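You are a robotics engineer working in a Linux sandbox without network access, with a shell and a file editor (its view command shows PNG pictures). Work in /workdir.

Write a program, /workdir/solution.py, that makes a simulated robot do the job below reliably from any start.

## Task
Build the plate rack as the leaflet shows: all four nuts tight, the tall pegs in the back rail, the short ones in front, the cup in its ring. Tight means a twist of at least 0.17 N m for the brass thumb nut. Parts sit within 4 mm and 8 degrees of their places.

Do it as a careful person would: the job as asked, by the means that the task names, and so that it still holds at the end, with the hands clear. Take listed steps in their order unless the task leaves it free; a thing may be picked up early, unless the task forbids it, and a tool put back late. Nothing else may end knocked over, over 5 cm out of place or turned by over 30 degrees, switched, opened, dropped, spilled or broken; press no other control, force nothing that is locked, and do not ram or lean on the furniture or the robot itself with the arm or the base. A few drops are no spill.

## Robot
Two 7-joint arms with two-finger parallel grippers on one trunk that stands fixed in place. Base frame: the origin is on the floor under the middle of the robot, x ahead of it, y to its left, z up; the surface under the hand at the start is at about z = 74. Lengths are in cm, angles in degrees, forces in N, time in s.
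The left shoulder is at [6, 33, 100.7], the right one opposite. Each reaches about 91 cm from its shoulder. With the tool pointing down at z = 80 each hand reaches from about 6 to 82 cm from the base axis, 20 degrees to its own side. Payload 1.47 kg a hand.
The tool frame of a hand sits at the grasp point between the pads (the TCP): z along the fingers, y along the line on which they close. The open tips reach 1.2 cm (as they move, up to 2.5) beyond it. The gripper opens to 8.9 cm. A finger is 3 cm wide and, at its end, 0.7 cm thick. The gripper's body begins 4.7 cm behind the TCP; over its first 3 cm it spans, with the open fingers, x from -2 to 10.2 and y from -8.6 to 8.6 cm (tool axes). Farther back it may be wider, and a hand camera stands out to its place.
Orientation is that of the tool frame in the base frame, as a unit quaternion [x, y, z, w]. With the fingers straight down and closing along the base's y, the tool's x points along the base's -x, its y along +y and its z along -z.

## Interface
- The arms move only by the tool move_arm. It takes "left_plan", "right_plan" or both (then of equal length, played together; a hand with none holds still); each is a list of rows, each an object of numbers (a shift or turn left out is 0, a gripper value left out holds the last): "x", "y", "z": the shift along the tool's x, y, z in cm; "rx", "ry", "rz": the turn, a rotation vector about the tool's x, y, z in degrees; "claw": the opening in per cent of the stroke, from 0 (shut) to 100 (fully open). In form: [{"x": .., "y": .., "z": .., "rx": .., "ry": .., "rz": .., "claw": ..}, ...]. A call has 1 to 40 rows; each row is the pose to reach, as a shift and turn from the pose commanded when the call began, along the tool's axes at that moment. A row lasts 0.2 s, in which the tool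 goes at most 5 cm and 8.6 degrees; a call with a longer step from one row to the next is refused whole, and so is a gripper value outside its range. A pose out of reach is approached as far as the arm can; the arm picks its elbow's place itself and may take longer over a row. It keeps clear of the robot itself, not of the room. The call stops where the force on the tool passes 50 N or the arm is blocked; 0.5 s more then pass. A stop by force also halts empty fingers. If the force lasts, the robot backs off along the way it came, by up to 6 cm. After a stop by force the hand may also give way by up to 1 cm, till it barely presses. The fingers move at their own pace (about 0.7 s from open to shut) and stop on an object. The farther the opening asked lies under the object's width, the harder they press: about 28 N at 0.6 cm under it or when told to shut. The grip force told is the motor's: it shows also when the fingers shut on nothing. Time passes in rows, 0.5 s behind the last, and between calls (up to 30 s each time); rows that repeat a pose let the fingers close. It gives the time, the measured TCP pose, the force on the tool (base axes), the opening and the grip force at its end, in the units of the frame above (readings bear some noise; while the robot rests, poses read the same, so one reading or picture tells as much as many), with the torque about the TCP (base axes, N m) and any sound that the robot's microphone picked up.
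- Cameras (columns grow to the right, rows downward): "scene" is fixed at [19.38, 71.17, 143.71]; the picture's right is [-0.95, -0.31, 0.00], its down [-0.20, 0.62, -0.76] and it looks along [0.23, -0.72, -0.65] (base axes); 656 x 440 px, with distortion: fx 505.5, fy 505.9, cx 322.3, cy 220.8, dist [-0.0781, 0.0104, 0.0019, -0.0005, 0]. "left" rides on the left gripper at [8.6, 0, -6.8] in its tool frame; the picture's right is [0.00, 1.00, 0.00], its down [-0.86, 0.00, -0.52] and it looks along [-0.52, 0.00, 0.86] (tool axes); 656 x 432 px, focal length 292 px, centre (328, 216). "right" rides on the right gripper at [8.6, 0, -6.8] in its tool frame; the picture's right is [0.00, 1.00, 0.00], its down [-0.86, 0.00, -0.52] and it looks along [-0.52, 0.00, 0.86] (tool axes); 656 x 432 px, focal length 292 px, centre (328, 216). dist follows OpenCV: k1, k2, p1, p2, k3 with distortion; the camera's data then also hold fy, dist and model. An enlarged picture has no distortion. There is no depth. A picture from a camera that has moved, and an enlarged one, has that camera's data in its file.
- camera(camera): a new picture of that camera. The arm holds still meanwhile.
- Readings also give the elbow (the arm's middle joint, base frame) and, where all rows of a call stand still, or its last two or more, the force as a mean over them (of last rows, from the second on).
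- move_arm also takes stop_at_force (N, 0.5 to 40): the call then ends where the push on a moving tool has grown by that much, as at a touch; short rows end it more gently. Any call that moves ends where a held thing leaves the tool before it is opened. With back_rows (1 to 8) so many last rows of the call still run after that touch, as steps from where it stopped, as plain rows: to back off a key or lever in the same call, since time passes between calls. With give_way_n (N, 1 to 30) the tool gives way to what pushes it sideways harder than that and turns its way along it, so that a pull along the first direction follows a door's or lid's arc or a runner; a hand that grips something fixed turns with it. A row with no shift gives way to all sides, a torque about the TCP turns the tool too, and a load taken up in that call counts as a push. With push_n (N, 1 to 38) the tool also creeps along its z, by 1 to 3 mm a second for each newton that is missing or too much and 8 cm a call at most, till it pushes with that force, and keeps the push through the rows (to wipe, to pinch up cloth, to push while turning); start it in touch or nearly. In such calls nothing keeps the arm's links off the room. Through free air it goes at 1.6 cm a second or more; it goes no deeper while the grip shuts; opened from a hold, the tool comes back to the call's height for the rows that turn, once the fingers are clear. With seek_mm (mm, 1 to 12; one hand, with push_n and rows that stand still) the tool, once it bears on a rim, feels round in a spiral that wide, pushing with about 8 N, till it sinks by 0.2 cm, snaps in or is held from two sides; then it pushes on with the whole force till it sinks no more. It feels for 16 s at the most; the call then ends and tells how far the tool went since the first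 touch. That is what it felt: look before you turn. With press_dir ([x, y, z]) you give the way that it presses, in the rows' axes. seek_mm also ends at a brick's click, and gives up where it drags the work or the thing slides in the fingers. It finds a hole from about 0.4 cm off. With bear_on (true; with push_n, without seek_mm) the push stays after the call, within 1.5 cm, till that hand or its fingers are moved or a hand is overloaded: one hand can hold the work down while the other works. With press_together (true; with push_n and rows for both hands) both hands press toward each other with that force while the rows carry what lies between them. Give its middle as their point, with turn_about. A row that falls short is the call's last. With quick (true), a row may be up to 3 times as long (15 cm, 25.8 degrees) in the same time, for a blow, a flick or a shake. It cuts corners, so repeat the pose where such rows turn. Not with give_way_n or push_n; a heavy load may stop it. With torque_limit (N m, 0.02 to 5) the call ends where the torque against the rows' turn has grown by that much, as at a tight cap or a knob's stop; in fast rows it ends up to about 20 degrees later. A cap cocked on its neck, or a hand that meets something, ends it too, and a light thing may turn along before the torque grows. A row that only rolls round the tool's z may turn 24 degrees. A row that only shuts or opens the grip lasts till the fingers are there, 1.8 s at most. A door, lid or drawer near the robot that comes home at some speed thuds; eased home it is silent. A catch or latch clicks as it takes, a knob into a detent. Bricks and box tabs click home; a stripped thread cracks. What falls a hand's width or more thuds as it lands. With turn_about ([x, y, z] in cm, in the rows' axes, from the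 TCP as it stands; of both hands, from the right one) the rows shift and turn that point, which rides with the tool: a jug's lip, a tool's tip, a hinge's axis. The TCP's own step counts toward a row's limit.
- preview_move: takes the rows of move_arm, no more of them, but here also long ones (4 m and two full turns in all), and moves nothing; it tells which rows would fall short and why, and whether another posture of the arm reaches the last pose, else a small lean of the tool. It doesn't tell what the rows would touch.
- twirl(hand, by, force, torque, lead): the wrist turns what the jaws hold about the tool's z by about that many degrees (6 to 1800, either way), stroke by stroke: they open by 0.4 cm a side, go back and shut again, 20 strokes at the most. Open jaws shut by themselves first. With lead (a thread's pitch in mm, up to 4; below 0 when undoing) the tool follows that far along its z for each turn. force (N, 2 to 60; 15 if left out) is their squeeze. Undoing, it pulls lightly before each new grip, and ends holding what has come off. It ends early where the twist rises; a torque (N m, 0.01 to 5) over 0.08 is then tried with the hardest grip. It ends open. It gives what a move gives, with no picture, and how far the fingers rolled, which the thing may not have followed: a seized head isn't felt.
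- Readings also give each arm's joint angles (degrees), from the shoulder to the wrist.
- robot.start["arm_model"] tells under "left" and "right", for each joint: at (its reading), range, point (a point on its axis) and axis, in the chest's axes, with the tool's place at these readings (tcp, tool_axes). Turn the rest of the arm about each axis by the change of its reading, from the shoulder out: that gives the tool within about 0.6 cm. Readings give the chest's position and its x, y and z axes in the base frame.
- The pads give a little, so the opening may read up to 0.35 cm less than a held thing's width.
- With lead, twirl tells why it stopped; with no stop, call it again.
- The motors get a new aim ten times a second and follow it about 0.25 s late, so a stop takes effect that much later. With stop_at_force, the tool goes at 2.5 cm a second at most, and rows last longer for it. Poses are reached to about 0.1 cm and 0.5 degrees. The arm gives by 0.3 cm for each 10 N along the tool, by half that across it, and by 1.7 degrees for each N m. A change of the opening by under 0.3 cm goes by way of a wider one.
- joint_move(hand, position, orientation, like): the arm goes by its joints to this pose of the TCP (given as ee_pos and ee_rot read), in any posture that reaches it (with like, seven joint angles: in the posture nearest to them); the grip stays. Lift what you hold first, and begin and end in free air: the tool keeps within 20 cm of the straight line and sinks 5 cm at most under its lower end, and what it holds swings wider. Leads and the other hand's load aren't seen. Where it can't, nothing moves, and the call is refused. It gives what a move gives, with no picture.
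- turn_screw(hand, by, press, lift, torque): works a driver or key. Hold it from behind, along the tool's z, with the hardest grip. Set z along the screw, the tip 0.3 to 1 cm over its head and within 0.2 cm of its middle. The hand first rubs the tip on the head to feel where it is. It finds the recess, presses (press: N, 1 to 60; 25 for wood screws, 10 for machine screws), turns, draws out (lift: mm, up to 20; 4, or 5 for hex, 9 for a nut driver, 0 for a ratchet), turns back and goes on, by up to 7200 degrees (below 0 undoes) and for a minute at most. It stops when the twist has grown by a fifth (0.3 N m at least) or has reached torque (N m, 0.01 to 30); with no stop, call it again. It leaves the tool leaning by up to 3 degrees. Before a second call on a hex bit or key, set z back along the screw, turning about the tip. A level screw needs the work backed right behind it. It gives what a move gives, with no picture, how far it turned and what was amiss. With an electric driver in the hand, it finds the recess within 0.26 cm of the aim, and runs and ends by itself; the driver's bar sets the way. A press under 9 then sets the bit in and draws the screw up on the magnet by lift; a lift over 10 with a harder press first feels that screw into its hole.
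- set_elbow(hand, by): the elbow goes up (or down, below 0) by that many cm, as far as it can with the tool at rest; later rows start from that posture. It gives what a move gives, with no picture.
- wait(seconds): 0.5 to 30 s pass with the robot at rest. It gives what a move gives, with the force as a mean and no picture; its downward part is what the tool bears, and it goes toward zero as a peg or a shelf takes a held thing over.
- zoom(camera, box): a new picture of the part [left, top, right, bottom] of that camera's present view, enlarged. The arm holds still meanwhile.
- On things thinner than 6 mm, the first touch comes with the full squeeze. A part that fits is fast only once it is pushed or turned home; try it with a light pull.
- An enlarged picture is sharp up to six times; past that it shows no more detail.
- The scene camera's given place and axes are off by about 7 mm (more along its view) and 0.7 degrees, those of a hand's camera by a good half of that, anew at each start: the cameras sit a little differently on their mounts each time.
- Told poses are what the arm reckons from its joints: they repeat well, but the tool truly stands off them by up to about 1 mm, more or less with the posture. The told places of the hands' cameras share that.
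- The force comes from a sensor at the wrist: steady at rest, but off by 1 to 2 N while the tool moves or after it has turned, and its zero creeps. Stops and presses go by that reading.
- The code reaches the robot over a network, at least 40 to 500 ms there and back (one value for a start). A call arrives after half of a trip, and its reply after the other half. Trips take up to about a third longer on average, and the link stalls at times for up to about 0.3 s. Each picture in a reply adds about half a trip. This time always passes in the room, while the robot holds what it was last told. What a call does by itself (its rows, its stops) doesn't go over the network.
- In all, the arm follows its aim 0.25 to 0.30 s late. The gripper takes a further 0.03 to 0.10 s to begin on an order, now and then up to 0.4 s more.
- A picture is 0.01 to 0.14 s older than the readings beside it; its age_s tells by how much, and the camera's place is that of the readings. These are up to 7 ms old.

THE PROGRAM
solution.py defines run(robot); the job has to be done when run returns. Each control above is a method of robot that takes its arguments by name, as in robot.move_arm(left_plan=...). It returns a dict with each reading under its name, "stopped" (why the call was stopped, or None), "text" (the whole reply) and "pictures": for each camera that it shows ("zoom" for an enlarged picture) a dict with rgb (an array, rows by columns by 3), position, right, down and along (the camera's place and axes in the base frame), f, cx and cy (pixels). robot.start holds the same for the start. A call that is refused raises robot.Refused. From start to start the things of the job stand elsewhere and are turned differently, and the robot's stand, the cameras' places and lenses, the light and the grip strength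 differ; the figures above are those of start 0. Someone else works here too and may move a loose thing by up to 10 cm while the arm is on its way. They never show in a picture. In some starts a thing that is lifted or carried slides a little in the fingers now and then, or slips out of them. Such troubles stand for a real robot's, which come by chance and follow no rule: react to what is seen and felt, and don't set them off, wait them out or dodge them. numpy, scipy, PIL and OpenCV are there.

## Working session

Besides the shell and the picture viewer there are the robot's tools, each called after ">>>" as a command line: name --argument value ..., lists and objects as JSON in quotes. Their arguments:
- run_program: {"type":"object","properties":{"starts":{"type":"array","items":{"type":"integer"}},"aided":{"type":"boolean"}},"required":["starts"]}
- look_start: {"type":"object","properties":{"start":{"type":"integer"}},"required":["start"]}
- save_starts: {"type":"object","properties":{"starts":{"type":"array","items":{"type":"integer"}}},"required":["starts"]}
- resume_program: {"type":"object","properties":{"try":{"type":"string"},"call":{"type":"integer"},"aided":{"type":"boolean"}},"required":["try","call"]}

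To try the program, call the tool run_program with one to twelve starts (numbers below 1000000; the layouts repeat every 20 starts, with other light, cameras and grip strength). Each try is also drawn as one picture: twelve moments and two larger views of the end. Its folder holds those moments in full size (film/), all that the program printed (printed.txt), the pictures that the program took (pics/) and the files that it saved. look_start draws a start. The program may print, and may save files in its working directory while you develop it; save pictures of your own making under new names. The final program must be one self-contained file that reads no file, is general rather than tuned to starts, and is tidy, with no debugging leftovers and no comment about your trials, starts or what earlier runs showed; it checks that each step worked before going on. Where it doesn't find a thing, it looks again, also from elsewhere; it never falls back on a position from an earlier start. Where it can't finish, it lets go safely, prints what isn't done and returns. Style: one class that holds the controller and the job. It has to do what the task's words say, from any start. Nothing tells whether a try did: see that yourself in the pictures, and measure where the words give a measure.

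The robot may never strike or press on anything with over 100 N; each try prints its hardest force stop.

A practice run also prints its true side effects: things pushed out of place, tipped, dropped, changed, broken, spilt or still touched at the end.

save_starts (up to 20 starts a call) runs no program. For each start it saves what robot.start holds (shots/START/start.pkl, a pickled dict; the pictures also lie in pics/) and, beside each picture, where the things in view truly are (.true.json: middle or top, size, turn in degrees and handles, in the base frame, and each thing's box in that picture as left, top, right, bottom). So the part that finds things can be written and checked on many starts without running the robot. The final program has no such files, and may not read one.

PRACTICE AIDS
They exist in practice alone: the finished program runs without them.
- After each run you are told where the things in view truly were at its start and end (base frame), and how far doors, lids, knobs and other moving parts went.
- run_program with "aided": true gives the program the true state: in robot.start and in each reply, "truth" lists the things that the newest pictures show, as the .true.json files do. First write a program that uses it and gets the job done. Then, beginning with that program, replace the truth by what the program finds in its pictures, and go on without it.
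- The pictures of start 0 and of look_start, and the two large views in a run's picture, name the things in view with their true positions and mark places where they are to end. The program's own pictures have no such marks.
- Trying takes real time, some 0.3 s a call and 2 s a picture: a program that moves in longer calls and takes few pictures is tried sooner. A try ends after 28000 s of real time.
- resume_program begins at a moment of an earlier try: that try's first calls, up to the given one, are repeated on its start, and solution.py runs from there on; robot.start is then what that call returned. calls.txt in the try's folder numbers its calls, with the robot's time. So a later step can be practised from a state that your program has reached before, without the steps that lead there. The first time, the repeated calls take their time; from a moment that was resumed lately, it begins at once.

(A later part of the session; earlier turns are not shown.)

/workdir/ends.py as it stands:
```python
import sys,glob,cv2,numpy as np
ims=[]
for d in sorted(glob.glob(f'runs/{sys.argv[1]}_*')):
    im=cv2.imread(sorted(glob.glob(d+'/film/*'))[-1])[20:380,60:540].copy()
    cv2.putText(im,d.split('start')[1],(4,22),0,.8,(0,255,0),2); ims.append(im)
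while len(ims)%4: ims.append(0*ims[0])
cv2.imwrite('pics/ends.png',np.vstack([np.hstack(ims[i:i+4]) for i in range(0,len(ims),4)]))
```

>>> run_program --starts '[171,172,173,174,175,176,177,178,179,180,181,182]'

```text
start 171: the program ran to its end; ended at 1381 s after 669 calls; force stops 0; side effects: none; picture: runs/027_start171/film.png
truly, at the start (base frame, cm): blue drip board middle [55.4, 11.5, 76.8], turned -88.0 degrees; notched bearer middle [53.1, 37.8, 75.0], turned -43.0 degrees; peg rail middle [35.3, 18.5, 75.0], turned -89.0 degrees; notched bearer middle [52.3, 47.5, 75.0], turned -96.0 degrees; peg rail middle [42.8, 16.8, 75.0], turned -85.0 degrees; short peg middle [60.6, -18.7, 77.9], turned -124.0 degrees; short peg middle [57.6, -16.7, 77.9], turned -124.0 degrees; short peg middle [54.6, -14.7, 77.9], turned -124.0 degrees; short peg middle [51.6, -12.7, 77.9], turned -124.0 degrees; short peg middle [48.6, -10.7, 77.9], turned -124.0 degrees; tall peg middle [57.5, -23.4, 80.1], turned -124.0 degrees; tall peg middle [54.5, -21.4, 80.1], turned -124.0 degrees; tall peg middle [51.5, -19.4, 80.1], turned -124.0 degrees; tall peg middle [48.5, -17.4, 80.1], turned -124.0 degrees; tall peg middle [45.5, -15.4, 80.1], turned -124.0 degrees; cutlery cup middle [38.2, 40.1, 78.5], turned 32.0 degrees
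truly, at the end (base frame, cm): blue drip board middle [55.1, 11.5, 76.8], turned -88.0 degrees; notched bearer middle [55.4, 4.3, 76.2], turned -88.0 degrees; peg rail middle [59.1, 15.6, 77.4], turned -88.0 degrees; notched bearer middle [54.4, 26.7, 76.2], turned -88.0 degrees; peg rail middle [50.7, 15.3, 77.4], turned -88.0 degrees; short peg middle [51.0, 8.5, 80.3], turned 3.0 degrees; short peg middle [50.9, 11.9, 80.3], turned -178.0 degrees; short peg middle [50.7, 15.3, 80.3], turned -177.0 degrees; short peg middle [50.6, 18.7, 80.3], turned -177.0 degrees; short peg middle [50.4, 22.1, 80.3], turned -178.0 degrees; tall peg middle [59.4, 8.8, 82.5], turned -162.0 degrees; tall peg middle [59.3, 12.2, 82.5], turned -178.0 degrees; tall peg middle [59.1, 15.6, 82.5], turned -178.0 degrees; tall peg middle [59.0, 19.0, 82.5], turned -169.0 degrees; tall peg middle [58.8, 22.4, 82.5], turned -178.0 degrees; cutlery cup middle [55.7, -2.1, 79.7], turned -55.0 degrees
Trying again: the rails were not seen well enough to check the camera by.
Trying again: the rails were not seen well enough to check the camera by.
Trying again: the rails were not seen well enough to check the camera by.
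Trying again: the rails were not seen well enough to check the camera by.
Trying again: the rails were not seen well enough to check the camera by.
Trying again: the rails were not seen well enough to check the camera by.
The rack is built.

start 172: the program ran to its end; ended at 1528 s after 698 calls; force stops 0; side effects: none; picture: runs/027_start172/film.png
truly, at the start (base frame, cm): blue drip board middle [60.1, 10.0, 76.8], turned -88.0 degrees; notched bearer middle [74.4, 41.0, 75.0], turned 85.0 degrees; peg rail middle [40.5, 7.4, 75.0], turned -95.0 degrees; notched bearer middle [59.8, 34.5, 75.0], turned 79.0 degrees; peg rail middle [48.4, 8.4, 75.0], turned -91.0 degrees; short peg middle [68.5, -21.1, 77.9], turned -112.0 degrees; short peg middle [65.2, -19.7, 77.9], turned -112.0 degrees; short peg middle [61.9, -18.3, 77.9], turned -112.0 degrees; short peg middle [58.6, -17.0, 77.9], turned -112.0 degrees; short peg middle [55.2, -15.6, 77.9], turned -112.0 degrees; tall peg middle [66.4, -26.3, 80.1], turned -112.0 degrees; tall peg middle [63.1, -24.9, 80.1], turned -112.0 degrees; tall peg middle [59.8, -23.5, 80.1], turned -112.0 degrees; tall peg middle [56.4, -22.2, 80.1], turned -112.0 degrees; tall peg middle [53.1, -20.8, 80.1], turned -112.0 degrees; cutlery cup middle [45.4, 32.4, 78.5], turned 142.0 degrees
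truly, at the end (base frame, cm): blue drip board middle [59.9, 10.0, 76.8], turned -88.0 degrees; notched bearer middle [59.3, 25.2, 76.2], turned 92.0 degrees; peg rail middle [64.0, 14.2, 77.4], turned -88.0 degrees; notched bearer middle [60.2, 2.8, 76.2], turned 92.0 degrees; peg rail middle [55.6, 13.8, 77.4], turned -88.0 degrees; short peg middle [55.9, 7.0, 80.3], turned -43.0 degrees; short peg middle [55.8, 10.4, 80.3], turned 24.0 degrees; short peg middle [55.6, 13.8, 80.3], turned 34.0 degrees; short peg middle [55.5, 17.2, 80.3], turned -177.0 degrees; short peg middle [55.4, 20.6, 80.3], turned -178.0 degrees; tall peg middle [64.3, 7.4, 82.5], turned 3.0 degrees; tall peg middle [64.1, 10.8, 82.5], turned 2.0 degrees; tall peg middle [64.0, 14.2, 82.5], turned -162.0 degrees; tall peg middle [63.8, 17.6, 82.5], turned 160.0 degrees; tall peg middle [63.7, 21.0, 82.5], turned -178.0 degrees; cutlery cup middle [60.5, -3.5, 79.7], turned 54.0 degrees
Trying again: the fingers did not get hold of the bearer.
Trying again: the bearer slipped out of the fingers.
Trying again: the nut slipped out of the fingers.
Trying again: the nut had to be turned upright first.
The rack is built.

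start 173: the program ran to its end; ended at 1121 s after 638 calls; force stops 0; side effects: none; picture: runs/027_start173/film.png
truly, at the start (base frame, cm): blue drip board middle [55.5, 13.2, 76.8], turned -87.0 degrees; notched bearer middle [57.1, 36.1, 75.0], turned 90.0 degrees; peg rail middle [37.3, 16.7, 75.0], turned -94.0 degrees; notched bearer middle [66.9, 47.9, 75.0], turned -83.0 degrees; peg rail middle [43.0, 19.8, 75.0], turned -94.0 degrees; short peg middle [67.7, -16.0, 77.9], turned -109.0 degrees; short peg middle [64.3, -14.8, 77.9], turned -109.0 degrees; short peg middle [60.9, -13.6, 77.9], turned -109.0 degrees; short peg middle [57.5, -12.4, 77.9], turned -109.0 degrees; short peg middle [54.1, -11.3, 77.9], turned -109.0 degrees; tall peg middle [65.9, -21.3, 80.1], turned -109.0 degrees; tall peg middle [62.5, -20.1, 80.1], turned -109.0 degrees; tall peg middle [59.1, -18.9, 80.1], turned -109.0 degrees; tall peg middle [55.7, -17.7, 80.1], turned -109.0 degrees; tall peg middle [52.3, -16.6, 80.1], turned -109.0 degrees; cutlery cup middle [41.4, 40.9, 78.5], turned 16.0 degrees
truly, at the end (base frame, cm): blue drip board middle [55.4, 13.3, 76.8], turned -87.0 degrees; notched bearer middle [55.8, 6.1, 76.2], turned 93.0 degrees; peg rail middle [59.4, 17.6, 77.4], turned -87.0 degrees; notched bearer middle [54.6, 28.5, 76.2], turned -87.0 degrees; peg rail middle [51.0, 17.1, 77.4], turned -87.0 degrees; short peg middle [51.4, 10.3, 80.3], turned -117.0 degrees; short peg middle [51.2, 13.7, 80.3], turned 3.0 degrees; short peg middle [51.0, 17.1, 80.3], turned -177.0 degrees; short peg middle [50.8, 20.5, 80.3], turned -162.0 degrees; short peg middle [50.6, 23.9, 80.3], turned -177.0 degrees; tall peg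 middle [59.8, 10.8, 82.5], turned -9.0 degrees; tall peg middle [59.6, 14.2, 82.5], turned -177.0 degrees; tall peg middle [59.4, 17.6, 82.5], turned -177.0 degrees; tall peg middle [59.2, 21.0, 82.5], turned 163.0 degrees; tall peg middle [59.0, 24.4, 82.5], turned -177.0 degrees; cutlery cup middle [56.2, -0.2, 79.7], turned -72.0 degrees
The rack is built.

start 174: the program ran to its end; ended at 1338 s after 648 calls; force stops 0; side effects: none; picture: runs/027_start174/film.png
truly, at the start (base frame, cm): blue drip board middle [46.3, 24.9, 76.8], turned -89.0 degrees; notched bearer middle [52.8, 52.3, 75.0], turned 77.0 degrees; peg rail middle [26.5, 24.2, 75.0], turned -97.0 degrees; notched bearer middle [35.3, 55.9, 75.0], turned 69.0 degrees; peg rail middle [33.7, 21.4, 75.0], turned -87.0 degrees; short peg middle [54.8, -0.6, 77.9], turned -64.0 degrees; short peg middle [51.5, -2.1, 77.9], turned -64.0 degrees; short peg middle [48.3, -3.7, 77.9], turned -64.0 degrees; short peg middle [45.1, -5.3, 77.9], turned -64.0 degrees; short peg middle [41.8, -6.8, 77.9], turned -64.0 degrees; tall peg middle [57.2, -5.6, 80.1], turned -64.0 degrees; tall peg middle [54.0, -7.2, 80.1], turned -64.0 degrees; tall peg middle [50.7, -8.7, 80.1], turned -64.0 degrees; tall peg middle [47.5, -10.3, 80.1], turned -64.0 degrees; tall peg middle [44.2, -11.9, 80.1], turned -64.0 degrees; cutlery cup middle [28.5, 47.5, 78.5], turned -89.0 degrees
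truly, at the end (base frame, cm): blue drip board middle [46.1, 24.8, 76.8], turned -89.0 degrees; notched bearer middle [45.9, 39.9, 76.2], turned 90.0 degrees; peg rail middle [50.2, 28.8, 77.4], turned -90.0 degrees; notched bearer middle [46.1, 17.6, 76.2], turned 91.0 degrees; peg rail middle [41.8, 28.7, 77.4], turned -90.0 degrees; short peg middle [41.8, 21.9, 80.3], turned -45.0 degrees; short peg middle [41.8, 25.3, 80.3], turned -165.0 degrees; short peg middle [41.8, 28.7, 80.3], turned 0.0 degrees; short peg middle [41.8, 32.2, 80.3], turned 0.0 degrees; short peg middle [41.8, 35.5, 80.3], turned 1.0 degrees; tall peg middle [50.2, 22.0, 82.5], turned -105.0 degrees; tall peg middle [50.2, 25.4, 82.5], turned -179.0 degrees; tall peg middle [50.2, 28.8, 82.5], turned 0.0 degrees; tall peg middle [50.2, 32.2, 82.5], turned 10.0 degrees; tall peg middle [50.2, 35.6, 82.5], turned 1.0 degrees; cutlery cup middle [46.2, 11.2, 79.7], turned -118.0 degrees
Trying again: the rail stuck on its studs.
The rack is built.

start 175: the program ran to its end; ended at 1317 s after 702 calls; force stops 0; side effects: none; picture: runs/027_start175/film.png
truly, at the start (base frame, cm): blue drip board middle [57.8, 17.0, 76.8], turned -90.0 degrees; notched bearer middle [56.6, 41.7, 75.0], turned -98.0 degrees; peg rail middle [37.3, 18.6, 75.0], turned -88.0 degrees; notched bearer middle [57.0, 50.9, 75.0], turned 98.0 degrees; peg rail middle [46.4, 14.1, 75.0], turned -93.0 degrees; short peg middle [74.2, -9.9, 77.9], turned -100.0 degrees; short peg middle [70.6, -9.3, 77.9], turned -100.0 degrees; short peg middle [67.1, -8.6, 77.9], turned -100.0 degrees; short peg middle [63.5, -8.0, 77.9], turned -100.0 degrees; short peg middle [60.0, -7.3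, 77.9], turned -100.0 degrees; tall peg middle [73.2, -15.4, 80.1], turned -100.0 degrees; tall peg middle [69.6, -14.8, 80.1], turned -100.0 degrees; tall peg middle [66.1, -14.1, 80.1], turned -100.0 degrees; tall peg middle [62.5, -13.5, 80.1], turned -100.0 degrees; tall peg middle [59.0, -12.8, 80.1], turned -100.0 degrees; cutlery cup middle [42.8, 38.9, 78.5], turned -140.0 degrees
truly, at the end (base frame, cm): blue drip board middle [57.3, 17.1, 76.8], turned -90.0 degrees; notched bearer middle [57.4, 9.8, 76.2], turned -89.0 degrees; peg rail middle [61.5, 21.0, 77.4], turned -90.0 degrees; notched bearer middle [57.3, 32.2, 76.2], turned 90.0 degrees; peg rail middle [53.2, 21.0, 77.4], turned -90.0 degrees; short peg middle [53.1, 14.2, 80.3], turned -15.0 degrees; short peg middle [53.2, 17.6, 80.3], turned -75.0 degrees; short peg middle [53.2, 21.0, 80.3], turned -180.0 degrees; short peg middle [53.2, 24.4, 80.3], turned -165.0 degrees; short peg middle [53.1, 27.8, 80.3], turned -151.0 degrees; tall peg middle [61.6, 14.2, 82.5], turned -150.0 degrees; tall peg middle [61.6, 17.6, 82.5], turned 180.0 degrees; tall peg middle [61.5, 21.0, 82.5], turned -180.0 degrees; tall peg middle [61.5, 24.4, 82.5], turned -180.0 degrees; tall peg middle [61.5, 27.8, 82.5], turned 159.0 degrees; cutlery cup middle [57.4, 3.5, 79.7], turned 129.0 degrees
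Trying again: the cup slipped out of the fingers.
Trying again: the cup had to be turned upright first.
The rack is built.

start 176: the program ran to its end; ended at 1291 s after 652 calls; force stops 0; side effects: none; picture: runs/027_start176/film.png
truly, at the start (base frame, cm): blue drip board middle [61.7, 16.9, 76.8], turned -92.0 degrees; notched bearer middle [62.2, 42.4, 75.0], turned -114.0 degrees; peg rail middle [39.7, 17.3, 75.0], turned -91.0 degrees; notched bearer middle [68.6, 49.8, 75.0], turned -88.0 degrees; peg rail middle [47.3, 21.3, 75.0], turned -78.0 degrees; short peg middle [66.9, -4.9, 77.9], turned -87.0 degrees; short peg middle [63.3, -5.0, 77.9], turned -87.0 degrees; short peg middle [59.7, -5.2, 77.9], turned -87.0 degrees; short peg middle [56.1, -5.3, 77.9], turned -87.0 degrees; short peg middle [52.5, -5.5, 77.9], turned -87.0 degrees; tall peg middle [67.2, -10.5, 80.1], turned -87.0 degrees; tall peg middle [63.6, -10.6, 80.1], turned -87.0 degrees; tall peg middle [60.0, -10.8, 80.1], turned -87.0 degrees; tall peg middle [56.4, -10.9, 80.1], turned -87.0 degrees; tall peg middle [52.8, -11.1, 80.1], turned -87.0 degrees; cutlery cup middle [45.9, 42.9, 78.5], turned -4.0 degrees
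truly, at the end (base frame, cm): blue drip board middle [61.5, 16.9, 76.8], turned -92.0 degrees; notched bearer middle [61.3, 9.7, 76.2], turned -92.0 degrees; peg rail middle [65.9, 20.7, 77.4], turned -92.0 degrees; notched bearer middle [62.1, 32.1, 76.2], turned -92.0 degrees; peg rail middle [57.5, 21.1, 77.4], turned -92.0 degrees; short peg middle [57.3, 14.3, 80.3], turned -151.0 degrees; short peg middle [57.3, 17.7, 80.3], turned -167.0 degrees; short peg middle [57.5, 21.1, 80.3], turned 179.0 degrees; short peg middle [57.6, 24.5, 80.3], turned 178.0 degrees; short peg middle [57.7, 27.9, 80.3], turned -3.0 degrees; tall peg middle [65.7, 13.9, 82.5], turned -126.0 degrees; tall peg middle [65.8, 17.4, 82.5], turned 178.0 degrees; tall peg middle [65.9, 20.8, 82.5], turned 178.0 degrees; tall peg middle [66.1, 24.1, 82.5], turned -170.0 degrees; tall peg middle [66.2, 27.5, 82.5], turned 178.0 degrees; cutlery cup middle [61.0, 3.3, 79.7], turned -96.0 degrees
The rack is built.

start 177: the program ran to its end; ended at 1237 s after 649 calls; force stops 0; side effects: none; picture: runs/027_start177/film.png
truly, at the start (base frame, cm): blue drip board middle [47.4, 21.9, 76.8], turned -92.0 degrees; notched bearer middle [48.7, 43.2, 75.0], turned -95.0 degrees; peg rail middle [28.9, 19.9, 75.0], turned -92.0 degrees; notched bearer middle [47.4, 53.9, 75.0], turned -92.0 degrees; peg rail middle [33.3, 18.1, 75.0], turned -90.0 degrees; short peg middle [53.3, -10.8, 77.9], turned -107.0 degrees; short peg middle [49.8, -9.7, 77.9], turned -107.0 degrees; short peg middle [46.4, -8.6, 77.9], turned -107.0 degrees; short peg middle [43.0, -7.5, 77.9], turned -107.0 degrees; short peg middle [39.5, -6.4, 77.9], turned -107.0 degrees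; tall peg middle [51.6, -16.1, 80.1], turned -107.0 degrees; tall peg middle [48.1, -15.0, 80.1], turned -107.0 degrees; tall peg middle [44.7, -13.9, 80.1], turned -107.0 degrees; tall peg middle [41.3, -12.8, 80.1], turned -107.0 degrees; tall peg middle [37.8, -11.8, 80.1], turned -107.0 degrees; cutlery cup middle [32.9, 51.5, 78.5], turned -108.0 degrees
truly, at the end (base frame, cm): blue drip board middle [47.3, 21.9, 76.8], turned -92.0 degrees; notched bearer middle [47.8, 37.1, 76.2], turned -92.0 degrees; peg rail middle [51.6, 25.8, 77.4], turned -92.0 degrees; notched bearer middle [47.0, 14.6, 76.2], turned -92.0 degrees; peg rail middle [43.2, 26.0, 77.4], turned -92.0 degrees; short peg middle [43.0, 19.2, 80.3], turned -136.0 degrees; short peg middle [43.1, 22.6, 80.3], turned 178.0 degrees; short peg middle [43.2, 26.0, 80.3], turned 178.0 degrees; short peg middle [43.3, 29.4, 80.3], turned 178.0 degrees; short peg middle [43.5, 32.8, 80.3], turned 178.0 degrees; tall peg middle [51.3, 18.9, 82.5], turned -152.0 degrees; tall peg middle [51.5, 22.4, 82.5], turned 178.0 degrees; tall peg middle [51.6, 25.8, 82.5], turned 178.0 degrees; tall peg middle [51.7, 29.1, 82.5], turned 178.0 degrees; tall peg middle [51.8, 32.5, 82.5], turned -170.0 degrees; cutlery cup middle [46.8, 8.3, 79.7], turned 160.0 degrees
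Trying again: the fingers did not get hold of the bearer.
The rack is built.

start 178: the program ran to its end; ended at 1182 s after 622 calls; force stops 0; side effects: none; picture: runs/027_start178/film.png
truly, at the start (base frame, cm): blue drip board middle [61.9, 18.6, 76.8], turned -87.0 degrees; notched bearer middle [41.4, 46.0, 75.0], turned 178.0 degrees; peg rail middle [41.6, 18.9, 75.0], turned -83.0 degrees; notched bearer middle [64.1, 48.3, 75.0], turned 109.0 degrees; peg rail middle [49.9, 20.7, 75.0], turned -89.0 degrees; short peg middle [63.9, -7.3, 77.9], turned -73.0 degrees; short peg middle [60.5, -8.4, 77.9], turned -73.0 degrees; short peg middle [57.1, -9.5, 77.9], turned -73.0 degrees; short peg middle [53.6, -10.5, 77.9], turned -73.0 degrees; short peg middle [50.2, -11.6, 77.9], turned -73.0 degrees; tall peg middle [65.6, -12.6, 80.1], turned -73.0 degrees; tall peg middle [62.2, -13.7, 80.1], turned -73.0 degrees; tall peg middle [58.7, -14.8, 80.1], turned -73.0 degrees; tall peg middle [55.3, -15.9, 80.1], turned -73.0 degrees; tall peg middle [51.9, -16.9, 80.1], turned -73.0 degrees; cutlery cup middle [48.9, 47.3, 78.5], turned -97.0 degrees
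truly, at the end (base frame, cm): blue drip board middle [61.7, 18.5, 76.8], turned -87.0 degrees; notched bearer middle [62.1, 11.4, 76.2], turned 93.0 degrees; peg rail middle [65.7, 22.7, 77.4], turned -87.0 degrees; notched bearer middle [60.9, 33.7, 76.2], turned 94.0 degrees; peg rail middle [57.3, 22.3, 77.4], turned -87.0 degrees; short peg middle [57.7, 15.5, 80.3], turned -117.0 degrees; short peg middle [57.5, 18.9, 80.3], turned -162.0 degrees; short peg middle [57.3, 22.3, 80.3], turned -162.0 degrees; short peg middle [57.1, 25.6, 80.3], turned -162.0 degrees; short peg middle [57.0, 29.1, 80.3], turned 3.0 degrees; tall peg middle [66.1, 16.0, 82.5], turned -117.0 degrees; tall peg middle [65.9, 19.4, 82.5], turned -162.0 degrees; tall peg middle [65.7, 22.7, 82.5], turned -177.0 degrees; tall peg middle [65.5, 26.1, 82.5], turned -162.0 degrees; tall peg middle [65.3, 29.5, 82.5], turned -162.0 degrees; cutlery cup middle [62.4, 5.1, 79.7], turned 176.0 degrees
The rack is built.

start 179: the program ran to its end; ended at 1327 s after 636 calls; force stops 0; side effects: none; picture: runs/027_start179/film.png
truly, at the start (base frame, cm): blue drip board middle [46.5, 5.8, 76.8], turned -90.0 degrees; notched bearer middle [41.3, 27.5, 75.0], turned 94.0 degrees; peg rail middle [25.8, 9.4, 75.0], turned -94.0 degrees; notched bearer middle [47.4, 35.4, 75.0], turned -91.0 degrees; peg rail middle [31.1, 13.6, 75.0], turned -90.0 degrees; short peg middle [48.1, -17.4, 77.9], turned -91.0 degrees; short peg middle [44.5, -17.3, 77.9], turned -91.0 degrees; short peg middle [40.9, -17.2, 77.9], turned -91.0 degrees; short peg middle [37.3, -17.2, 77.9], turned -91.0 degrees; short peg middle [33.7, -17.1, 77.9], turned -91.0 degrees;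 tall peg middle [48.0, -23.0, 80.1], turned -91.0 degrees; tall peg middle [44.4, -22.9, 80.1], turned -91.0 degrees; tall peg middle [40.8, -22.8, 80.1], turned -91.0 degrees; tall peg middle [37.2, -22.8, 80.1], turned -91.0 degrees; tall peg middle [33.6, -22.7, 80.1], turned -91.0 degrees; cutlery cup middle [30.9, 36.0, 78.5], turned -159.0 degrees
truly, at the end (base frame, cm): blue drip board middle [46.4, 5.8, 76.8], turned -90.0 degrees; notched bearer middle [46.3, -1.4, 76.2], turned 90.0 degrees; peg rail middle [50.6, 9.7, 77.4], turned -90.0 degrees; notched bearer middle [46.5, 21.0, 76.2], turned -90.0 degrees; peg rail middle [42.2, 9.8, 77.4], turned -90.0 degrees; short peg middle [42.1, 3.0, 80.3], turned 0.0 degrees; short peg middle [42.2, 6.4, 80.3], turned 0.0 degrees; short peg middle [42.2, 9.8, 80.3], turned 0.0 degrees; short peg middle [42.3, 13.2, 80.3], turned 0.0 degrees; short peg middle [42.3, 16.6, 80.3], turned 0.0 degrees; tall peg middle [50.6, 2.9, 82.5], turned 0.0 degrees; tall peg middle [50.6, 6.3, 82.5], turned 0.0 degrees; tall peg middle [50.6, 9.7, 82.5], turned 179.0 degrees; tall peg middle [50.6, 13.1, 82.5], turned 179.0 degrees; tall peg middle [50.7, 16.5, 82.5], turned 180.0 degrees; cutlery cup middle [46.3, -7.7, 79.7], turned -145.0 degrees
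Trying again: the nut was not where it had been seen.
The rack is built.

start 180: the program ran to its end; ended at 1419 s after 652 calls; force stops 0; side effects: none; picture: runs/027_start180/film.png
truly, at the start (base frame, cm): blue drip board middle [52.7, 5.8, 76.8], turned -91.0 degrees; notched bearer middle [48.7, 28.8, 75.0], turned -96.0 degrees; peg rail middle [30.4, 6.2, 75.0], turned -87.0 degrees; notched bearer middle [55.9, 35.2, 75.0], turned -91.0 degrees; peg rail middle [36.8, 6.2, 75.0], turned -83.0 degrees; short peg middle [59.7, -24.4, 77.9], turned -83.0 degrees; short peg middle [56.1, -24.8, 77.9], turned -83.0 degrees; short peg middle [52.6, -25.3, 77.9], turned -83.0 degrees; short peg middle [49.0, -25.7, 77.9], turned -83.0 degrees; short peg middle [45.4, -26.1, 77.9], turned -83.0 degrees; tall peg middle [60.4, -29.9, 80.1], turned -83.0 degrees; tall peg middle [56.8, -30.4, 80.1], turned -83.0 degrees; tall peg middle [53.2, -30.8, 80.1], turned -83.0 degrees; tall peg middle [49.7, -31.2, 80.1], turned -83.0 degrees; tall peg middle [46.1, -31.7, 80.1], turned -83.0 degrees; cutlery cup middle [34.3, 32.9, 78.5], turned -77.0 degrees
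truly, at the end (base frame, cm): blue drip board middle [52.6, 5.8, 76.8], turned -91.0 degrees; notched bearer middle [52.5, -1.4, 76.2], turned -91.0 degrees; peg rail middle [56.9, 9.8, 77.4], turned -91.0 degrees; notched bearer middle [52.8, 21.0, 76.2], turned -91.0 degrees; peg rail middle [48.5, 9.9, 77.4], turned -91.0 degrees; short peg middle [48.4, 3.1, 80.3], turned -1.0 degrees; short peg middle [48.4, 6.5, 80.3], turned -16.0 degrees; short peg middle [48.5, 9.9, 80.3], turned 17.0 degrees; short peg middle [48.5, 13.4, 80.3], turned 18.0 degrees; short peg middle [48.5, 16.7, 80.3], turned -1.0 degrees; tall peg middle [56.8, 3.0, 82.5], turned -1.0 degrees; tall peg middle [56.8, 6.4, 82.5], turned 11.0 degrees; tall peg middle [56.9, 9.7, 82.5], turned -1.0 degrees; tall peg middle [56.9, 13.1, 82.5], turned -1.0 degrees; tall peg middle [57.0, 16.6, 82.5], turned -106.0 degrees; cutlery cup middle [52.4, -7.7, 79.7], turned -46.0 degrees
Trying again: the nut slipped out of the fingers.
Trying again: the nut slipped out of the fingers.
The rack is built.

start 181: the program ran to its end; ended at 1220 s after 670 calls; force stops 0; side effects: none; picture: runs/027_start181/film.png
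truly, at the start (base frame, cm): blue drip board middle [47.3, 24.9, 76.8], turned -91.0 degrees; notched bearer middle [33.6, 54.4, 75.0], turned -60.0 degrees; peg rail middle [27.2, 23.2, 75.0], turned -82.0 degrees; notched bearer middle [59.1, 53.7, 75.0], turned -96.0 degrees; peg rail middle [36.2, 35.4, 75.0], turned -89.0 degrees; short peg middle [59.7, -6.0, 77.9], turned -104.0 degrees; short peg middle [56.2, -5.1, 77.9], turned -104.0 degrees; short peg middle [52.7, -4.2, 77.9], turned -104.0 degrees; short peg middle [49.2, -3.4, 77.9], turned -104.0 degrees; short peg middle [45.7, -2.5, 77.9], turned -104.0 degrees; tall peg middle [58.3, -11.4, 80.1], turned -104.0 degrees; tall peg middle [54.8, -10.5, 80.1], turned -104.0 degrees; tall peg middle [51.3, -9.7, 80.1], turned -104.0 degrees; tall peg middle [47.8, -8.8, 80.1], turned -104.0 degrees; tall peg middle [44.3, -7.9, 80.1], turned -104.0 degrees; cutlery cup middle [28.4, 41.8, 78.5], turned 104.0 degrees
truly, at the end (base frame, cm): blue drip board middle [47.0, 24.9, 76.8], turned -92.0 degrees; notched bearer middle [46.8, 17.7, 76.2], turned -92.0 degrees; peg rail middle [51.3, 28.7, 77.4], turned -92.0 degrees; notched bearer middle [47.5, 40.1, 76.2], turned -92.0 degrees; peg rail middle [43.0, 29.0, 77.4], turned -92.0 degrees; short peg middle [42.7, 22.2, 80.3], turned -122.0 degrees; short peg middle [42.9, 25.5, 80.3], turned -170.0 degrees; short peg middle [43.0, 29.0, 80.3], turned 178.0 degrees; short peg middle [43.1, 32.4, 80.3], turned 178.0 degrees; short peg middle [43.2, 35.8, 80.3], turned 179.0 degrees; tall peg middle [51.1, 21.9, 82.5], turned -137.0 degrees; tall peg middle [51.2, 25.3, 82.5], turned 178.0 degrees; tall peg middle [51.3, 28.7, 82.5], turned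 178.0 degrees; tall peg middle [51.4, 32.1, 82.5], turned 178.0 degrees; tall peg middle [51.5, 35.5, 82.5], turned 179.0 degrees; cutlery cup middle [46.7, 11.3, 79.7], turned 13.0 degrees
Trying again: the fingers did not get hold of the rail.
The rack is built.

start 182: the program ran to its end; ended at 1112 s after 635 calls; force stops 0; side effects: none; picture: runs/027_start182/film.png
truly, at the start (base frame, cm): blue drip board middle [60.6, 23.1, 76.8], turned -86.0 degrees; notched bearer middle [59.8, 51.2, 75.0], turned -79.0 degrees; peg rail middle [42.7, 24.4, 75.0], turned -83.0 degrees; notched bearer middle [43.5, 57.5, 75.0], turned -63.0 degrees; peg rail middle [48.3, 23.1, 75.0], turned -90.0 degrees; short peg middle [75.2, -2.7, 77.9], turned -90.0 degrees; short peg middle [71.6, -2.7, 77.9], turned -90.0 degrees; short peg middle [68.0, -2.7, 77.9], turned -90.0 degrees; short peg middle [64.4, -2.7, 77.9], turned -90.0 degrees; short peg middle [60.8, -2.7, 77.9], turned -90.0 degrees; tall peg middle [75.2, -8.3, 80.1], turned -90.0 degrees; tall peg middle [71.6, -8.3, 80.1], turned -90.0 degrees; tall peg middle [68.0, -8.3, 80.1], turned -90.0 degrees; tall peg middle [64.4, -8.3, 80.1], turned -90.0 degrees; tall peg middle [60.8, -8.3, 80.1], turned -90.0 degrees; cutlery cup middle [46.5, 46.2, 78.5], turned -103.0 degrees
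truly, at the end (base frame, cm): blue drip board middle [60.5, 23.1, 76.8], turned -87.0 degrees; notched bearer middle [59.5, 38.2, 76.2], turned -87.0 degrees; peg rail middle [64.4, 27.3, 77.4], turned -87.0 degrees; notched bearer middle [60.9, 15.9, 76.2], turned -87.0 degrees; peg rail middle [56.0, 26.8, 77.4], turned -87.0 degrees; short peg middle [56.4, 20.0, 80.3], turned -131.0 degrees; short peg middle [56.2, 23.4, 80.3], turned -176.0 degrees; short peg middle [56.0, 26.8, 80.3], turned -162.0 degrees; short peg middle [55.8, 30.2, 80.3], turned -162.0 degrees; short peg middle [55.6, 33.6, 80.3], turned -176.0 degrees; tall peg middle [64.8, 20.5, 82.5], turned -135.0 degrees; tall peg middle [64.6, 23.9, 82.5], turned -161.0 degrees; tall peg middle [64.4, 27.3, 82.5], turned -162.0 degrees; tall peg middle [64.2, 30.7, 82.5], turned -175.0 degrees; tall peg middle [64.0, 34.1, 82.5], turned -177.0 degrees; cutlery cup middle [61.3, 9.6, 79.7], turned 170.0 degrees
The rack is built.
```

```bash
cd /workdir && python3 ends.py 027 && cat runs/027_start171/printed.txt && cut -c1-110 runs/027_start171/calls.txt | awk '{print}' | sed -n '1,40p' && cat mk.py src/dev.py
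```

```text
Trying again: the rails were not seen well enough to check the camera by.
Trying again: the rails were not seen well enough to check the camera by.
Trying again: the rails were not seen well enough to check the camera by.
Trying again: the rails were not seen well enough to check the camera by.
Trying again: the rails were not seen well enough to check the camera by.
Trying again: the rails were not seen well enough to check the camera by.
The rack is built.
1 1.5 s move_arm
2 7.8 s move_arm
3 10.8 s move_arm
4 12.2 s set_elbow
5 12.4 s camera
6 17.0 s move_arm
7 17.3 s camera
8 18.3 s camera
9 23.1 s move_arm
10 23.4 s camera
11 28.4 s move_arm
12 28.7 s camera
13 33.4 s move_arm
14 33.6 s camera
15 37.8 s move_arm
16 38.1 s camera
17 41.4 s move_arm
18 41.8 s camera
19 46.0 s move_arm
20 46.2 s camera
21 52.3 s move_arm
22 52.5 s camera
23 56.8 s move_arm
24 57.1 s camera
25 62.8 s move_arm
26 63.9 s set_elbow
27 64.2 s camera
28 67.2 s move_arm
29 67.5 s camera
30 73.5 s move_arm
31 73.8 s camera
32 77.4 s move_arm
33 80.2 s move_arm
34 80.6 s zoom
35 82.5 s move_arm
36 84.9 s move_arm
37 86.3 s move_arm
38 86.7 s zoom
39 91.1 s move_arm
40 91.4 s zoom
"""mk.py [stop=N] [resume=RUN:SEAT] [exp=file]"""
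import sys,pickle,base64,zlib,glob
o=dict(a.split('=') for a in sys.argv[1:])
s=open('src/vision.py').read()+open('src/control.py').read()+open('src/dev.py').read()
r=None
if 'resume' in o:
    run,n=o['resume'].split(':'); d=glob.glob(f'runs/{run}*')[0]; st=pickle.load(open(d+'/states.pkl','rb'))[int(n)]
    r=base64.b64encode(zlib.compress(pickle.dumps(st))); print('resume',d,'call',st[0])
s+=f"\nRESUME = {r!r}\nSTOP_AT = {o.get('stop',99)}\n"
s+=f"DROPS = { {k[0]: float(k[1:]) for k in o['drops'].split(',')} if 'drops' in o else None}\n"
if 'exp' in o: s+=open(o['exp']).read()
open('solution.py','w').write(s)


import sys, pickle, base64, traceback, zlib
np.set_printoptions(linewidth=250, suppress=True, precision=2)
LOG, VIEWS, STATES, FITS = [], [], {}, []
def log(*a):
    LOG.append(' '.join(' '.join(f'{x:.3g}' if isinstance(x, float) else str(x) for x in a).replace('array', '').replace('[ ', '[').split()).replace(' ]', ']').replace('[ ', '['))
class Spy:
    def __init__(s, r): s.r = r; s.start = r.start; s.Refused = r.Refused; s.n = 0; s.drop = None; s.planned = set(); s.rng = np.random.default_rng()
    def __getattr__(s, name):
        def f(**k):
            h = s.b.hand
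            if name == 'move_arm' and s.b.held and s.drop and len(k[h + '_plan']) > 4:
                s.drop[0] -= 1
            if name == 'move_arm' and s.b.held and s.drop and s.drop[0] < 0:
                rows = k[h + '_plan']; i = int(s.drop[1] * (len(rows) - 2)); s.drop = None
                rows = [dict(r) for r in (rows + rows[-1:] * 3)[:i + 4]]; rows[i]['claw'] = (SIZE[s.b.held.kind][1] + 1.) / .089
                s.r.move_arm(**{h + '_plan': rows}); s.n += 1; log('DROP', s.b.held.kind, i, len(k[h + '_plan']))
                r = s.r.move_arm(**{h + '_plan': [dict(claw=0 if s.b.held.kind != 'cup' else 80)]})
                if s.b.held.kind == 'cup': r[h + '_opening'] = 0.
                r['stopped'] = 'the held thing left the tool; the commanded pose is now the measured one'
            else:
                r = getattr(s.r, name)(**k)
            s.n += 1
            if name in ('camera', 'zoom'):
                p = list(r['pictures'].values())[0]; b = s.b
                VIEWS.append(dict(p, rgb=cv2.imencode('.png', p['rgb'])[1].tobytes(), tool=b.tool(), opening=b.read('opening'), hand=h, truth=r.get('truth'),
                                  tag=traceback.extract_stack()[-3].name, args={k: v for k, v in sys._getframe(2).f_locals.items() if k in ('kind', 'frame', 'freedom')}, state=b.state()))
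                log(f'#{s.n} V{len(VIEWS)-1}', VIEWS[-1]['tag'], round(p['f'] / 292, 1))
            else:
                rows = k.get(h + '_plan', [])
                T = pose(r[h + '_ee_pos'], Rotation.from_quat(r[h + '_ee_rot']).as_rotvec(degrees=True))
                ang = np.array([heading((-T[1, 1], T[0, 1])), heading((-T[2, 2], T[2, 0])), np.degrees(T[2, 1])])
                log(f'#{s.n} t{r["time"]}', h[0], name.replace('move_arm', 'mv'), len(rows) or '', {a: v for a, v in k.items() if 'plan' not in a and a not in ('hand', 'press_dir')} or '',
                    np.array(r[h + '_ee_pos']), ang.round(1), *(('F', np.array(r[h + '_ft_force']), 'M', np.array(r[h + '_moment'])) if len(k) > 1 and 'elbow' not in name else ()), f"o{r[h + '_opening']}/{r[h + '_finger_force']:.0f}", *[w.upper() for w in ('thud', 'crack', 'click', 'sound') if w in r['text']],
                    'J', *[round(r[h + '_joint angles'][j]) for j in (0, 2, 5, 6)], 'ez', round(r[h + '_elbow'][2]), (r['stopped'] or '').replace("; the commanded pose now lies on the row's line, as far along as the tool got", ' LINE').replace('the force on the tool changed by as much as was asked', 'FORCE').replace('; the commanded pose is now the measured one', ' MEAS').replace(' (left hand)', '').replace(' (right hand)', ''),
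                    {a: v for a, v in r.items() if any(w in a for w in ('sound', 'rolled', 'strokes', 'touch', 'heard'))} or '')
            return r
        return f
class Dev(RackBuilder):
    def state(self):
        return pickle.dumps({k: v for k, v in vars(self).items() if k not in ('robot', 'reading')})
    def survey(self):
        if not RESUME: super().survey()
    def checkpoint(self):
        n = sum(s.done for s in self.seats)
        STATES[n] = (self.robot.n, self.state(), {k: v for k, v in self.reading.items() if k not in ('pictures', 'truth', 'text')})
        log('==== SEAT', n, 'call', self.robot.n)
        if DROPS and n not in self.robot.planned:
            self.robot.planned.add(n); rng = self.robot.rng
            if rng.random() < DROPS.get(self.seats[n].kind[0], 0): self.robot.drop = [int(rng.random() < .25), rng.random()]
        if n >= STOP_AT: raise RuntimeError('dev stop')
def run(robot):
    spy = Spy(robot)
    if RESUME:
        n, state, reading = pickle.loads(zlib.decompress(base64.b64decode(RESUME)))
        blank = dict(rgb=np.zeros((432, 656, 3), np.uint8), f=292., cx=328., cy=216.)
        spy.start = {**reading, 'pictures': {'left': blank, 'right': blank}}; spy.n = n
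    b = spy.b = Dev(spy)
    if RESUME: vars(b).update(pickle.loads(state))
    try:
        EXPERIMENT(b) if 'EXPERIMENT' in globals() else b.build()
    except Exception:
        print(traceback.format_exc()[-900:]); log(traceback.format_exc())
    finally:
        open('log.txt', 'w').write('\n'.join(LOG) + '\n'); pickle.dump(STATES, open('states.pkl', 'wb'))
        for i in range(0, len(VIEWS), 20): pickle.dump(VIEWS[i:i + 20], open(f'views{i:03}.pkl', 'wb'))
```

View /workdir/pics/ends.png

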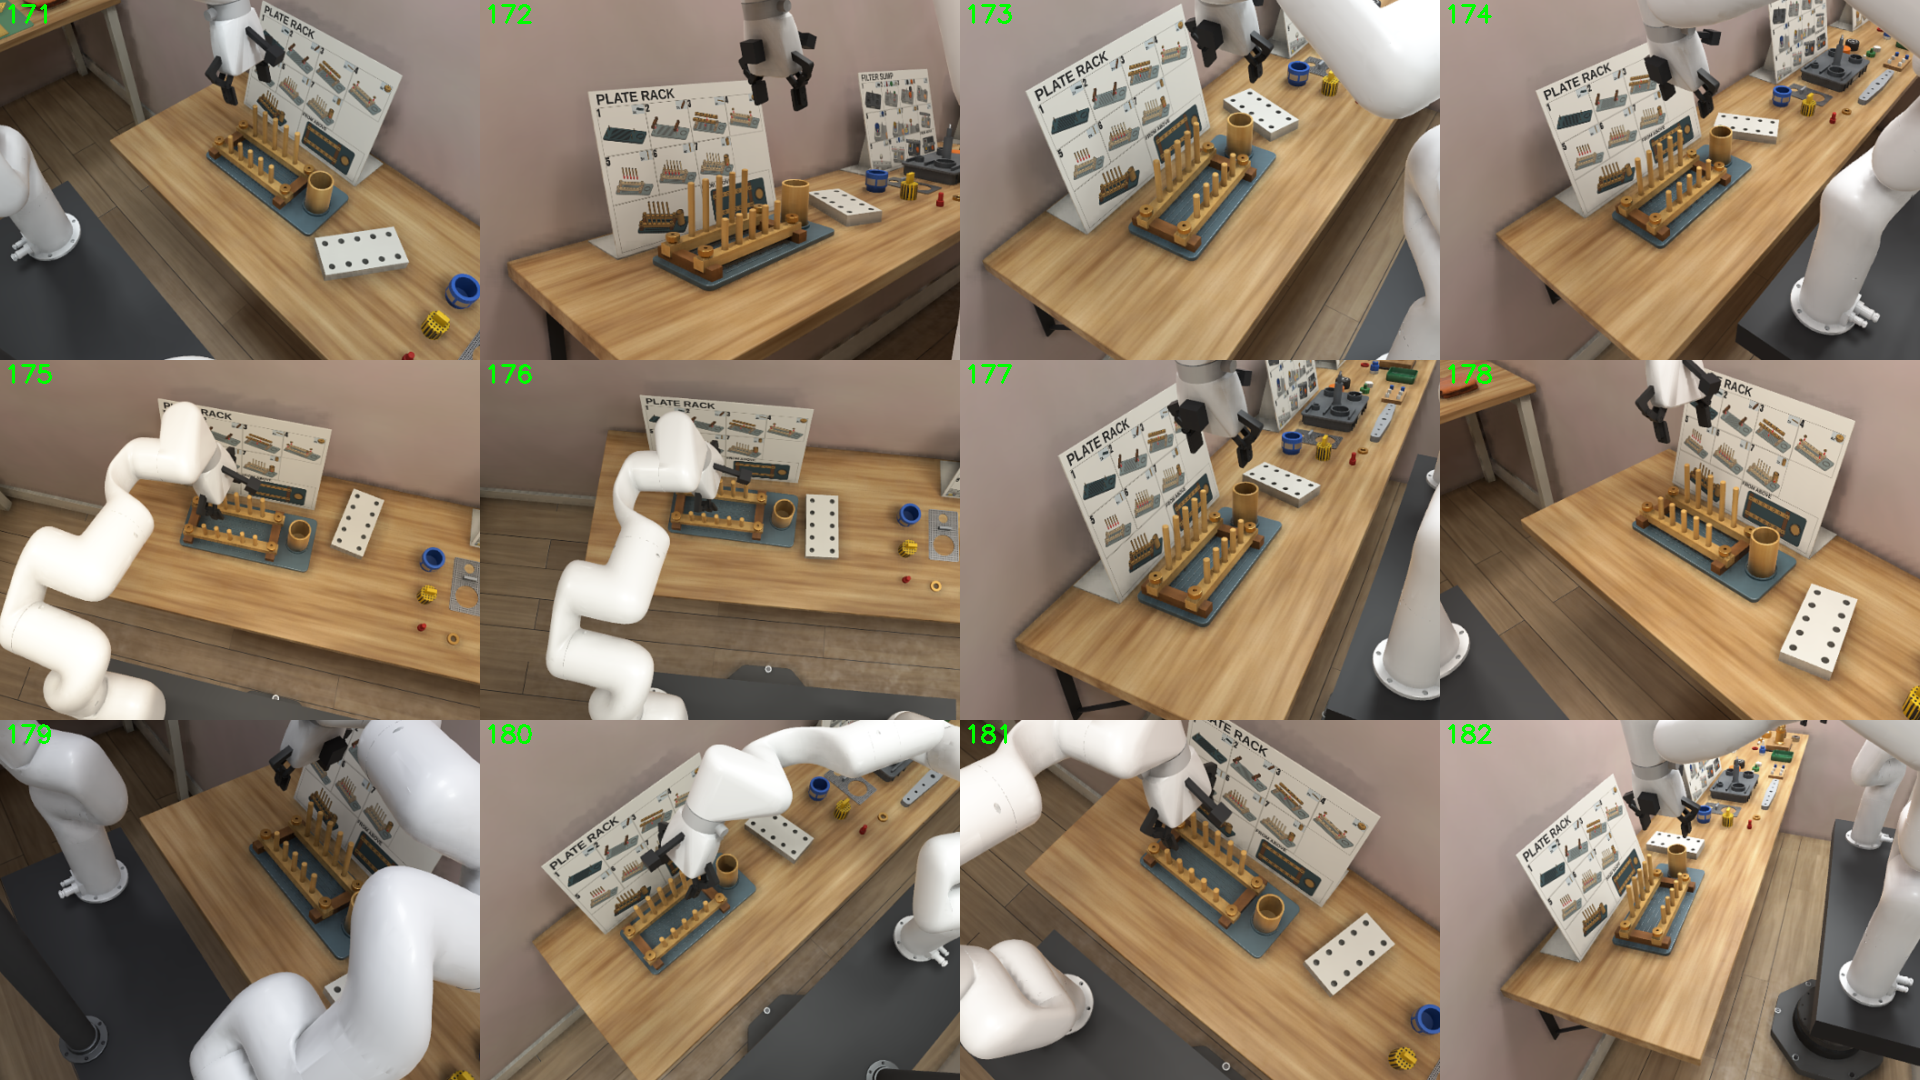

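```bash
cd /workdir && ls runs/027_start171/pics/*_right.png | xargs -n1 basename | tr '\n' ' '; echo; cat runs/027_start171/pics/000_right.json; echo; cat $(ls runs/027_start171/pics/*_right.json | sed -n 2p); echo; sed -n '/^def match_edges/,/^def rounds/p' solution.py | sed -n 25,100p; sed -n '/^def refine_mount/,/^# The arm/p' solution.py; sed -n '/^def convincing/,/^def /p' solution.py
```

```text
000_right.png 612_right.png 614_right.png 616_right.png 618_right.png 620_right.png 622_right.png 624_right.png 627_right.png 630_right.png 632_right.png 634_right.png 636_right.png 638_right.png 640_right.png 642_right.png 645_right.png 648_right.png 651_right.png 653_right.png 655_right.png 657_right.png 659_right.png 661_right.png 664_right.png 667_right.png 669_right.png 671_right.png 673_right.png 683_right.png 
{"position": [45.51, -21.4, 105.69], "right": [-0.0015, 1.0, 0.0016], "down": [0.8551, 0.0004, 0.5184], "along": [0.5184, 0.0022, -0.8551], "f": 292.0, "cx": 328.0, "cy": 216.0, "age_s": 0.021}
{"position": [51.02, 16.48, 99.51], "right": [-0.2592, -0.9658, -0.0022], "down": [-0.9656, 0.2592, 0.018], "along": [-0.0168, 0.0068, -0.9998], "f": 292.0, "cx": 328.0, "cy": 216.0, "age_s": 0.02}
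    before, here, after = strength[:, :-2], strength[:, 1:-1], strength[:, 2:]
    window = np.maximum(1 - (offsets[1:-1] / (1.2 * span[:, None])) ** 2, 0)
    merit = here * window * (here > before) * (here >= after)
    best = np.arange(len(model)), merit.argmax(axis=1)
    bend = np.minimum(before[best] - 2 * here[best] + after[best], -1e-9)
    shift = offsets[1:-1][best[1]] + step * np.clip((before[best] - after[best]) / (2 * bend), -1, 1)
    shift += np.clip(slope[best].mean(axis=1), -.7, .7)  # light bleeds over an edge's dark side
    parallel = abs(np.sum(slope[best] * slope_along[best], axis=1)) < .45 * np.sum(slope[best] ** 2, axis=1)
    return Record(view=view, points=model[:, :3], pixels=pixels + shift[:, None] * inward, inward=inward, scale=scale,
                  weight=np.clip((merit[best] - .025) / .06, 0, 1) * np.where(parallel, 1, .15), seen=seen)


def misfit(match, frame):
    """How far the matched edges lie from the model's, in pixels."""
    return np.sum((match.pixels - project(match.view, apply(frame, match.points))) * match.inward, axis=1)


def fit(view, kind, frame, loose, reaches=(.6, .3, .15, .1), model=edges, more_views=()):
    """Moves a part's pose onto its edges; loose says how far each of its six freedoms may be off."""
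    basis, pivot = np.diag(loose)[np.nonzero(loose)], pose((0, 0, SIZE[kind][2] / (1 if model is edges else 2)))
    change = np.zeros(len(basis))

    def moved(amounts):
        return frame @ pivot @ pose(*(amounts @ basis).reshape(2, 3)) @ inv(pivot)

    def errors(amounts):
        return np.concatenate([misfit(match, moved(amounts)) for match in matches])

    for reach in reaches:
        now = moved(change)
        matches = [match_edges(one, np.vstack(model(kind, apply(inv(now), one.camera[:3, 3]))), now, reach)
                   for one in (view, *more_views)]
        if None in matches:
            return Record(pose=frame, share=0, met=0, seen=0, match=None)
        scale, weight = np.hstack([(match.scale, match.weight) for match in matches])
        noise = np.hypot(.4, (.025 if model is edges and kind != 'peg top' else .04) * scale)
        for narrowing in (1, .6, .35):
            error = errors(change)
            slopes = np.column_stack([(error - errors(change + 1e-3 * unit)) * 1e3 for unit in np.eye(len(basis))])
            limit = np.maximum(narrowing * reach * scale, noise)
            weighted = slopes.T * weight / (1 + (error / limit) ** 2) ** 2 / (2 * limit) ** 2
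            change += np.linalg.solve(weighted @ slopes + np.eye(len(basis)), weighted @ error - change)
    good = (abs(errors(change)) < 2.5 * noise) & (weight > .2)
    matches[0].good = good[:len(matches[0].points)]
    return Record(pose=moved(change), share=good.mean(), met=good.sum(), match=matches[0],
                  seen=min(match.seen.mean() for match in matches))


def plan_slopes(view, z, cue, cell, blur):
    """The picture laid onto a level: the places of its cells and the cue's slope, as complex numbers up to 1.

    Without a cue the slope is squared, so that it is the same whichever side of an edge is the brighter.
    """
    height = view.camera[2, 3] - z
    middle, radius = view.camera[:2, 3] + view.camera[:2, 2] * height, min(45, (1.5 if any(cue) else .9) * height)
    span = np.arange(-radius, radius, cell)
    places = np.stack(np.broadcast_arrays(middle[0] + span, middle[1] + span[:, None], z), axis=-1)
    pixels = project(view, places)
    down, across = np.gradient(cv2.GaussianBlur(np.log(colours(view.rgb, pixels) + 20), (0, 0), blur), axis=(0, 1))
    slope = (across + 1j * down) * 2.5 * blur
    slope, faint = (slope @ np.float32(cue), .08) if any(cue) else (np.mean(slope ** 2, axis=2), .012)
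    return places, slope / (abs(slope) + faint) * shown(view, pixels)


def outline_score(slope, model, cell):
    """How well the slopes point into an outline, for each place of it."""
    half = int(abs(model[:, :2]).max() / cell) + 2
    kernel = np.zeros((2 * half + 1, 2 * half + 1), np.complex64)
    column, row = np.round(model[:, :2].T / cell).astype(int) + half
    np.add.at(kernel, (row, column), (1j * model[:, 3] - model[:, 4]) ** (1 if model[0, 6:].any() else 2) / len(model))
    return sum(cv2.filter2D(part(slope), -1, part(kernel), borderType=cv2.BORDER_CONSTANT)
               for part in (np.real, np.imag))


def peaks(score, least, apart):
    found = np.argwhere((score > least) & (score >= cv2.dilate(score, np.ones((apart, apart)))))
def refine_mount(mount, sightings, rails):
    """Solves for a camera's mount and the rails' poses from pairs of a rail's number and its matched edges."""
    def unpack(values):
        return (mount @ pose(values[:3], values[3:6]),
                [rail @ pose((x, y, 0), (0, 0, yaw)) for rail, (x, y, yaw) in zip(rails, values[6:].reshape(-1, 3))])

    def errors(values):
        trial_mount, trial_rails = unpack(values)
        result = []
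        for number, match in sightings:
            match.view.camera = match.view.tool @ trial_mount
            result.append((misfit(match, trial_rails[number]) / match.scale)[match.good])
        return np.concatenate(result + [values[:6] * .3])

    solution = least_squares(errors, np.zeros(6 + 3 * len(rails)), loss='soft_l1', f_scale=.05)
    return (*unpack(solution.x), solution.fun[:-6].std())


# The arm and the hand.
def convincing(kind, result, seen=.5, expected=False):
    """Whether enough edges were in view and were met; less will do for a part that is expected there."""
    return result.seen > seen and result.share > CONVINCING_SHARE[kind] - .12 * expected


def detect(view, kind, height_doubt=0., plausible=lambda frame: True):
```

```bash
cd /workdir && grep -h "^mount" runs/0{19,20,21,22,26}_*/log.txt 2>/dev/null | awk '{print $2, $(NF-1), $NF}' | sort | awk '{printf "%s:%s/%s ", substr($1,1,1),$2,$3}'; echo; grep -l "rails were not seen" runs/*/printed.txt | while read f; do echo $f $(grep -c "rails were not" $f); done
```

```text
l:0.0132/8 l:0.0139/8 l:0.0149/8 l:0.0152/8 l:0.0162/8 l:0.0163/8 l:0.0163/8 l:0.0165/8 l:0.0168/8 l:0.0173/8 l:0.0177/8 l:0.0179/8 l:0.019/8 l:0.0193/8 l:0.0195/8 l:0.0202/8 l:0.0219/8 l:0.0226/8 l:0.023/8 l:0.0231/8 l:0.0233/8 l:0.0235/8 l:0.0238/8 l:0.0239/8 l:0.0244/8 l:0.0249/8 l:0.0255/8 l:0.0257/8 l:0.026/8 l:0.0262/8 l:0.0263/8 l:0.0269/8 l:0.0279/8 l:0.0284/4 l:0.0301/8 l:0.0313/8 l:0.0317/8 l:0.032/8 l:0.0337/8 l:0.0342/8 l:0.0342/8 l:0.0344/4 l:0.0344/8 l:0.0349/8 l:0.0357/8 l:0.0361/8 l:0.0371/8 l:0.0386/8 r:0.0151/8 r:0.0156/8 r:0.0162/8 r:0.0172/8 r:0.0192/8 r:0.0194/4 r:0.0194/8 r:0.0204/6 r:0.0209/8 r:0.0213/4 r:0.0213/8 r:0.0215/8 r:0.0219/8 r:0.0243/8 r:0.0251/8 r:0.0268/8 r:0.0269/4 r:0.0295/8 r:0.0298/7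 r:0.03/8 r:0.0304/8 r:0.0315/8 r:0.032/8 r:0.0322/8 r:0.0338/8 r:0.0352/8 r:0.0359/8 r:0.0373/6 
runs/012_start53/printed.txt 5
runs/027_start171/printed.txt 6
```

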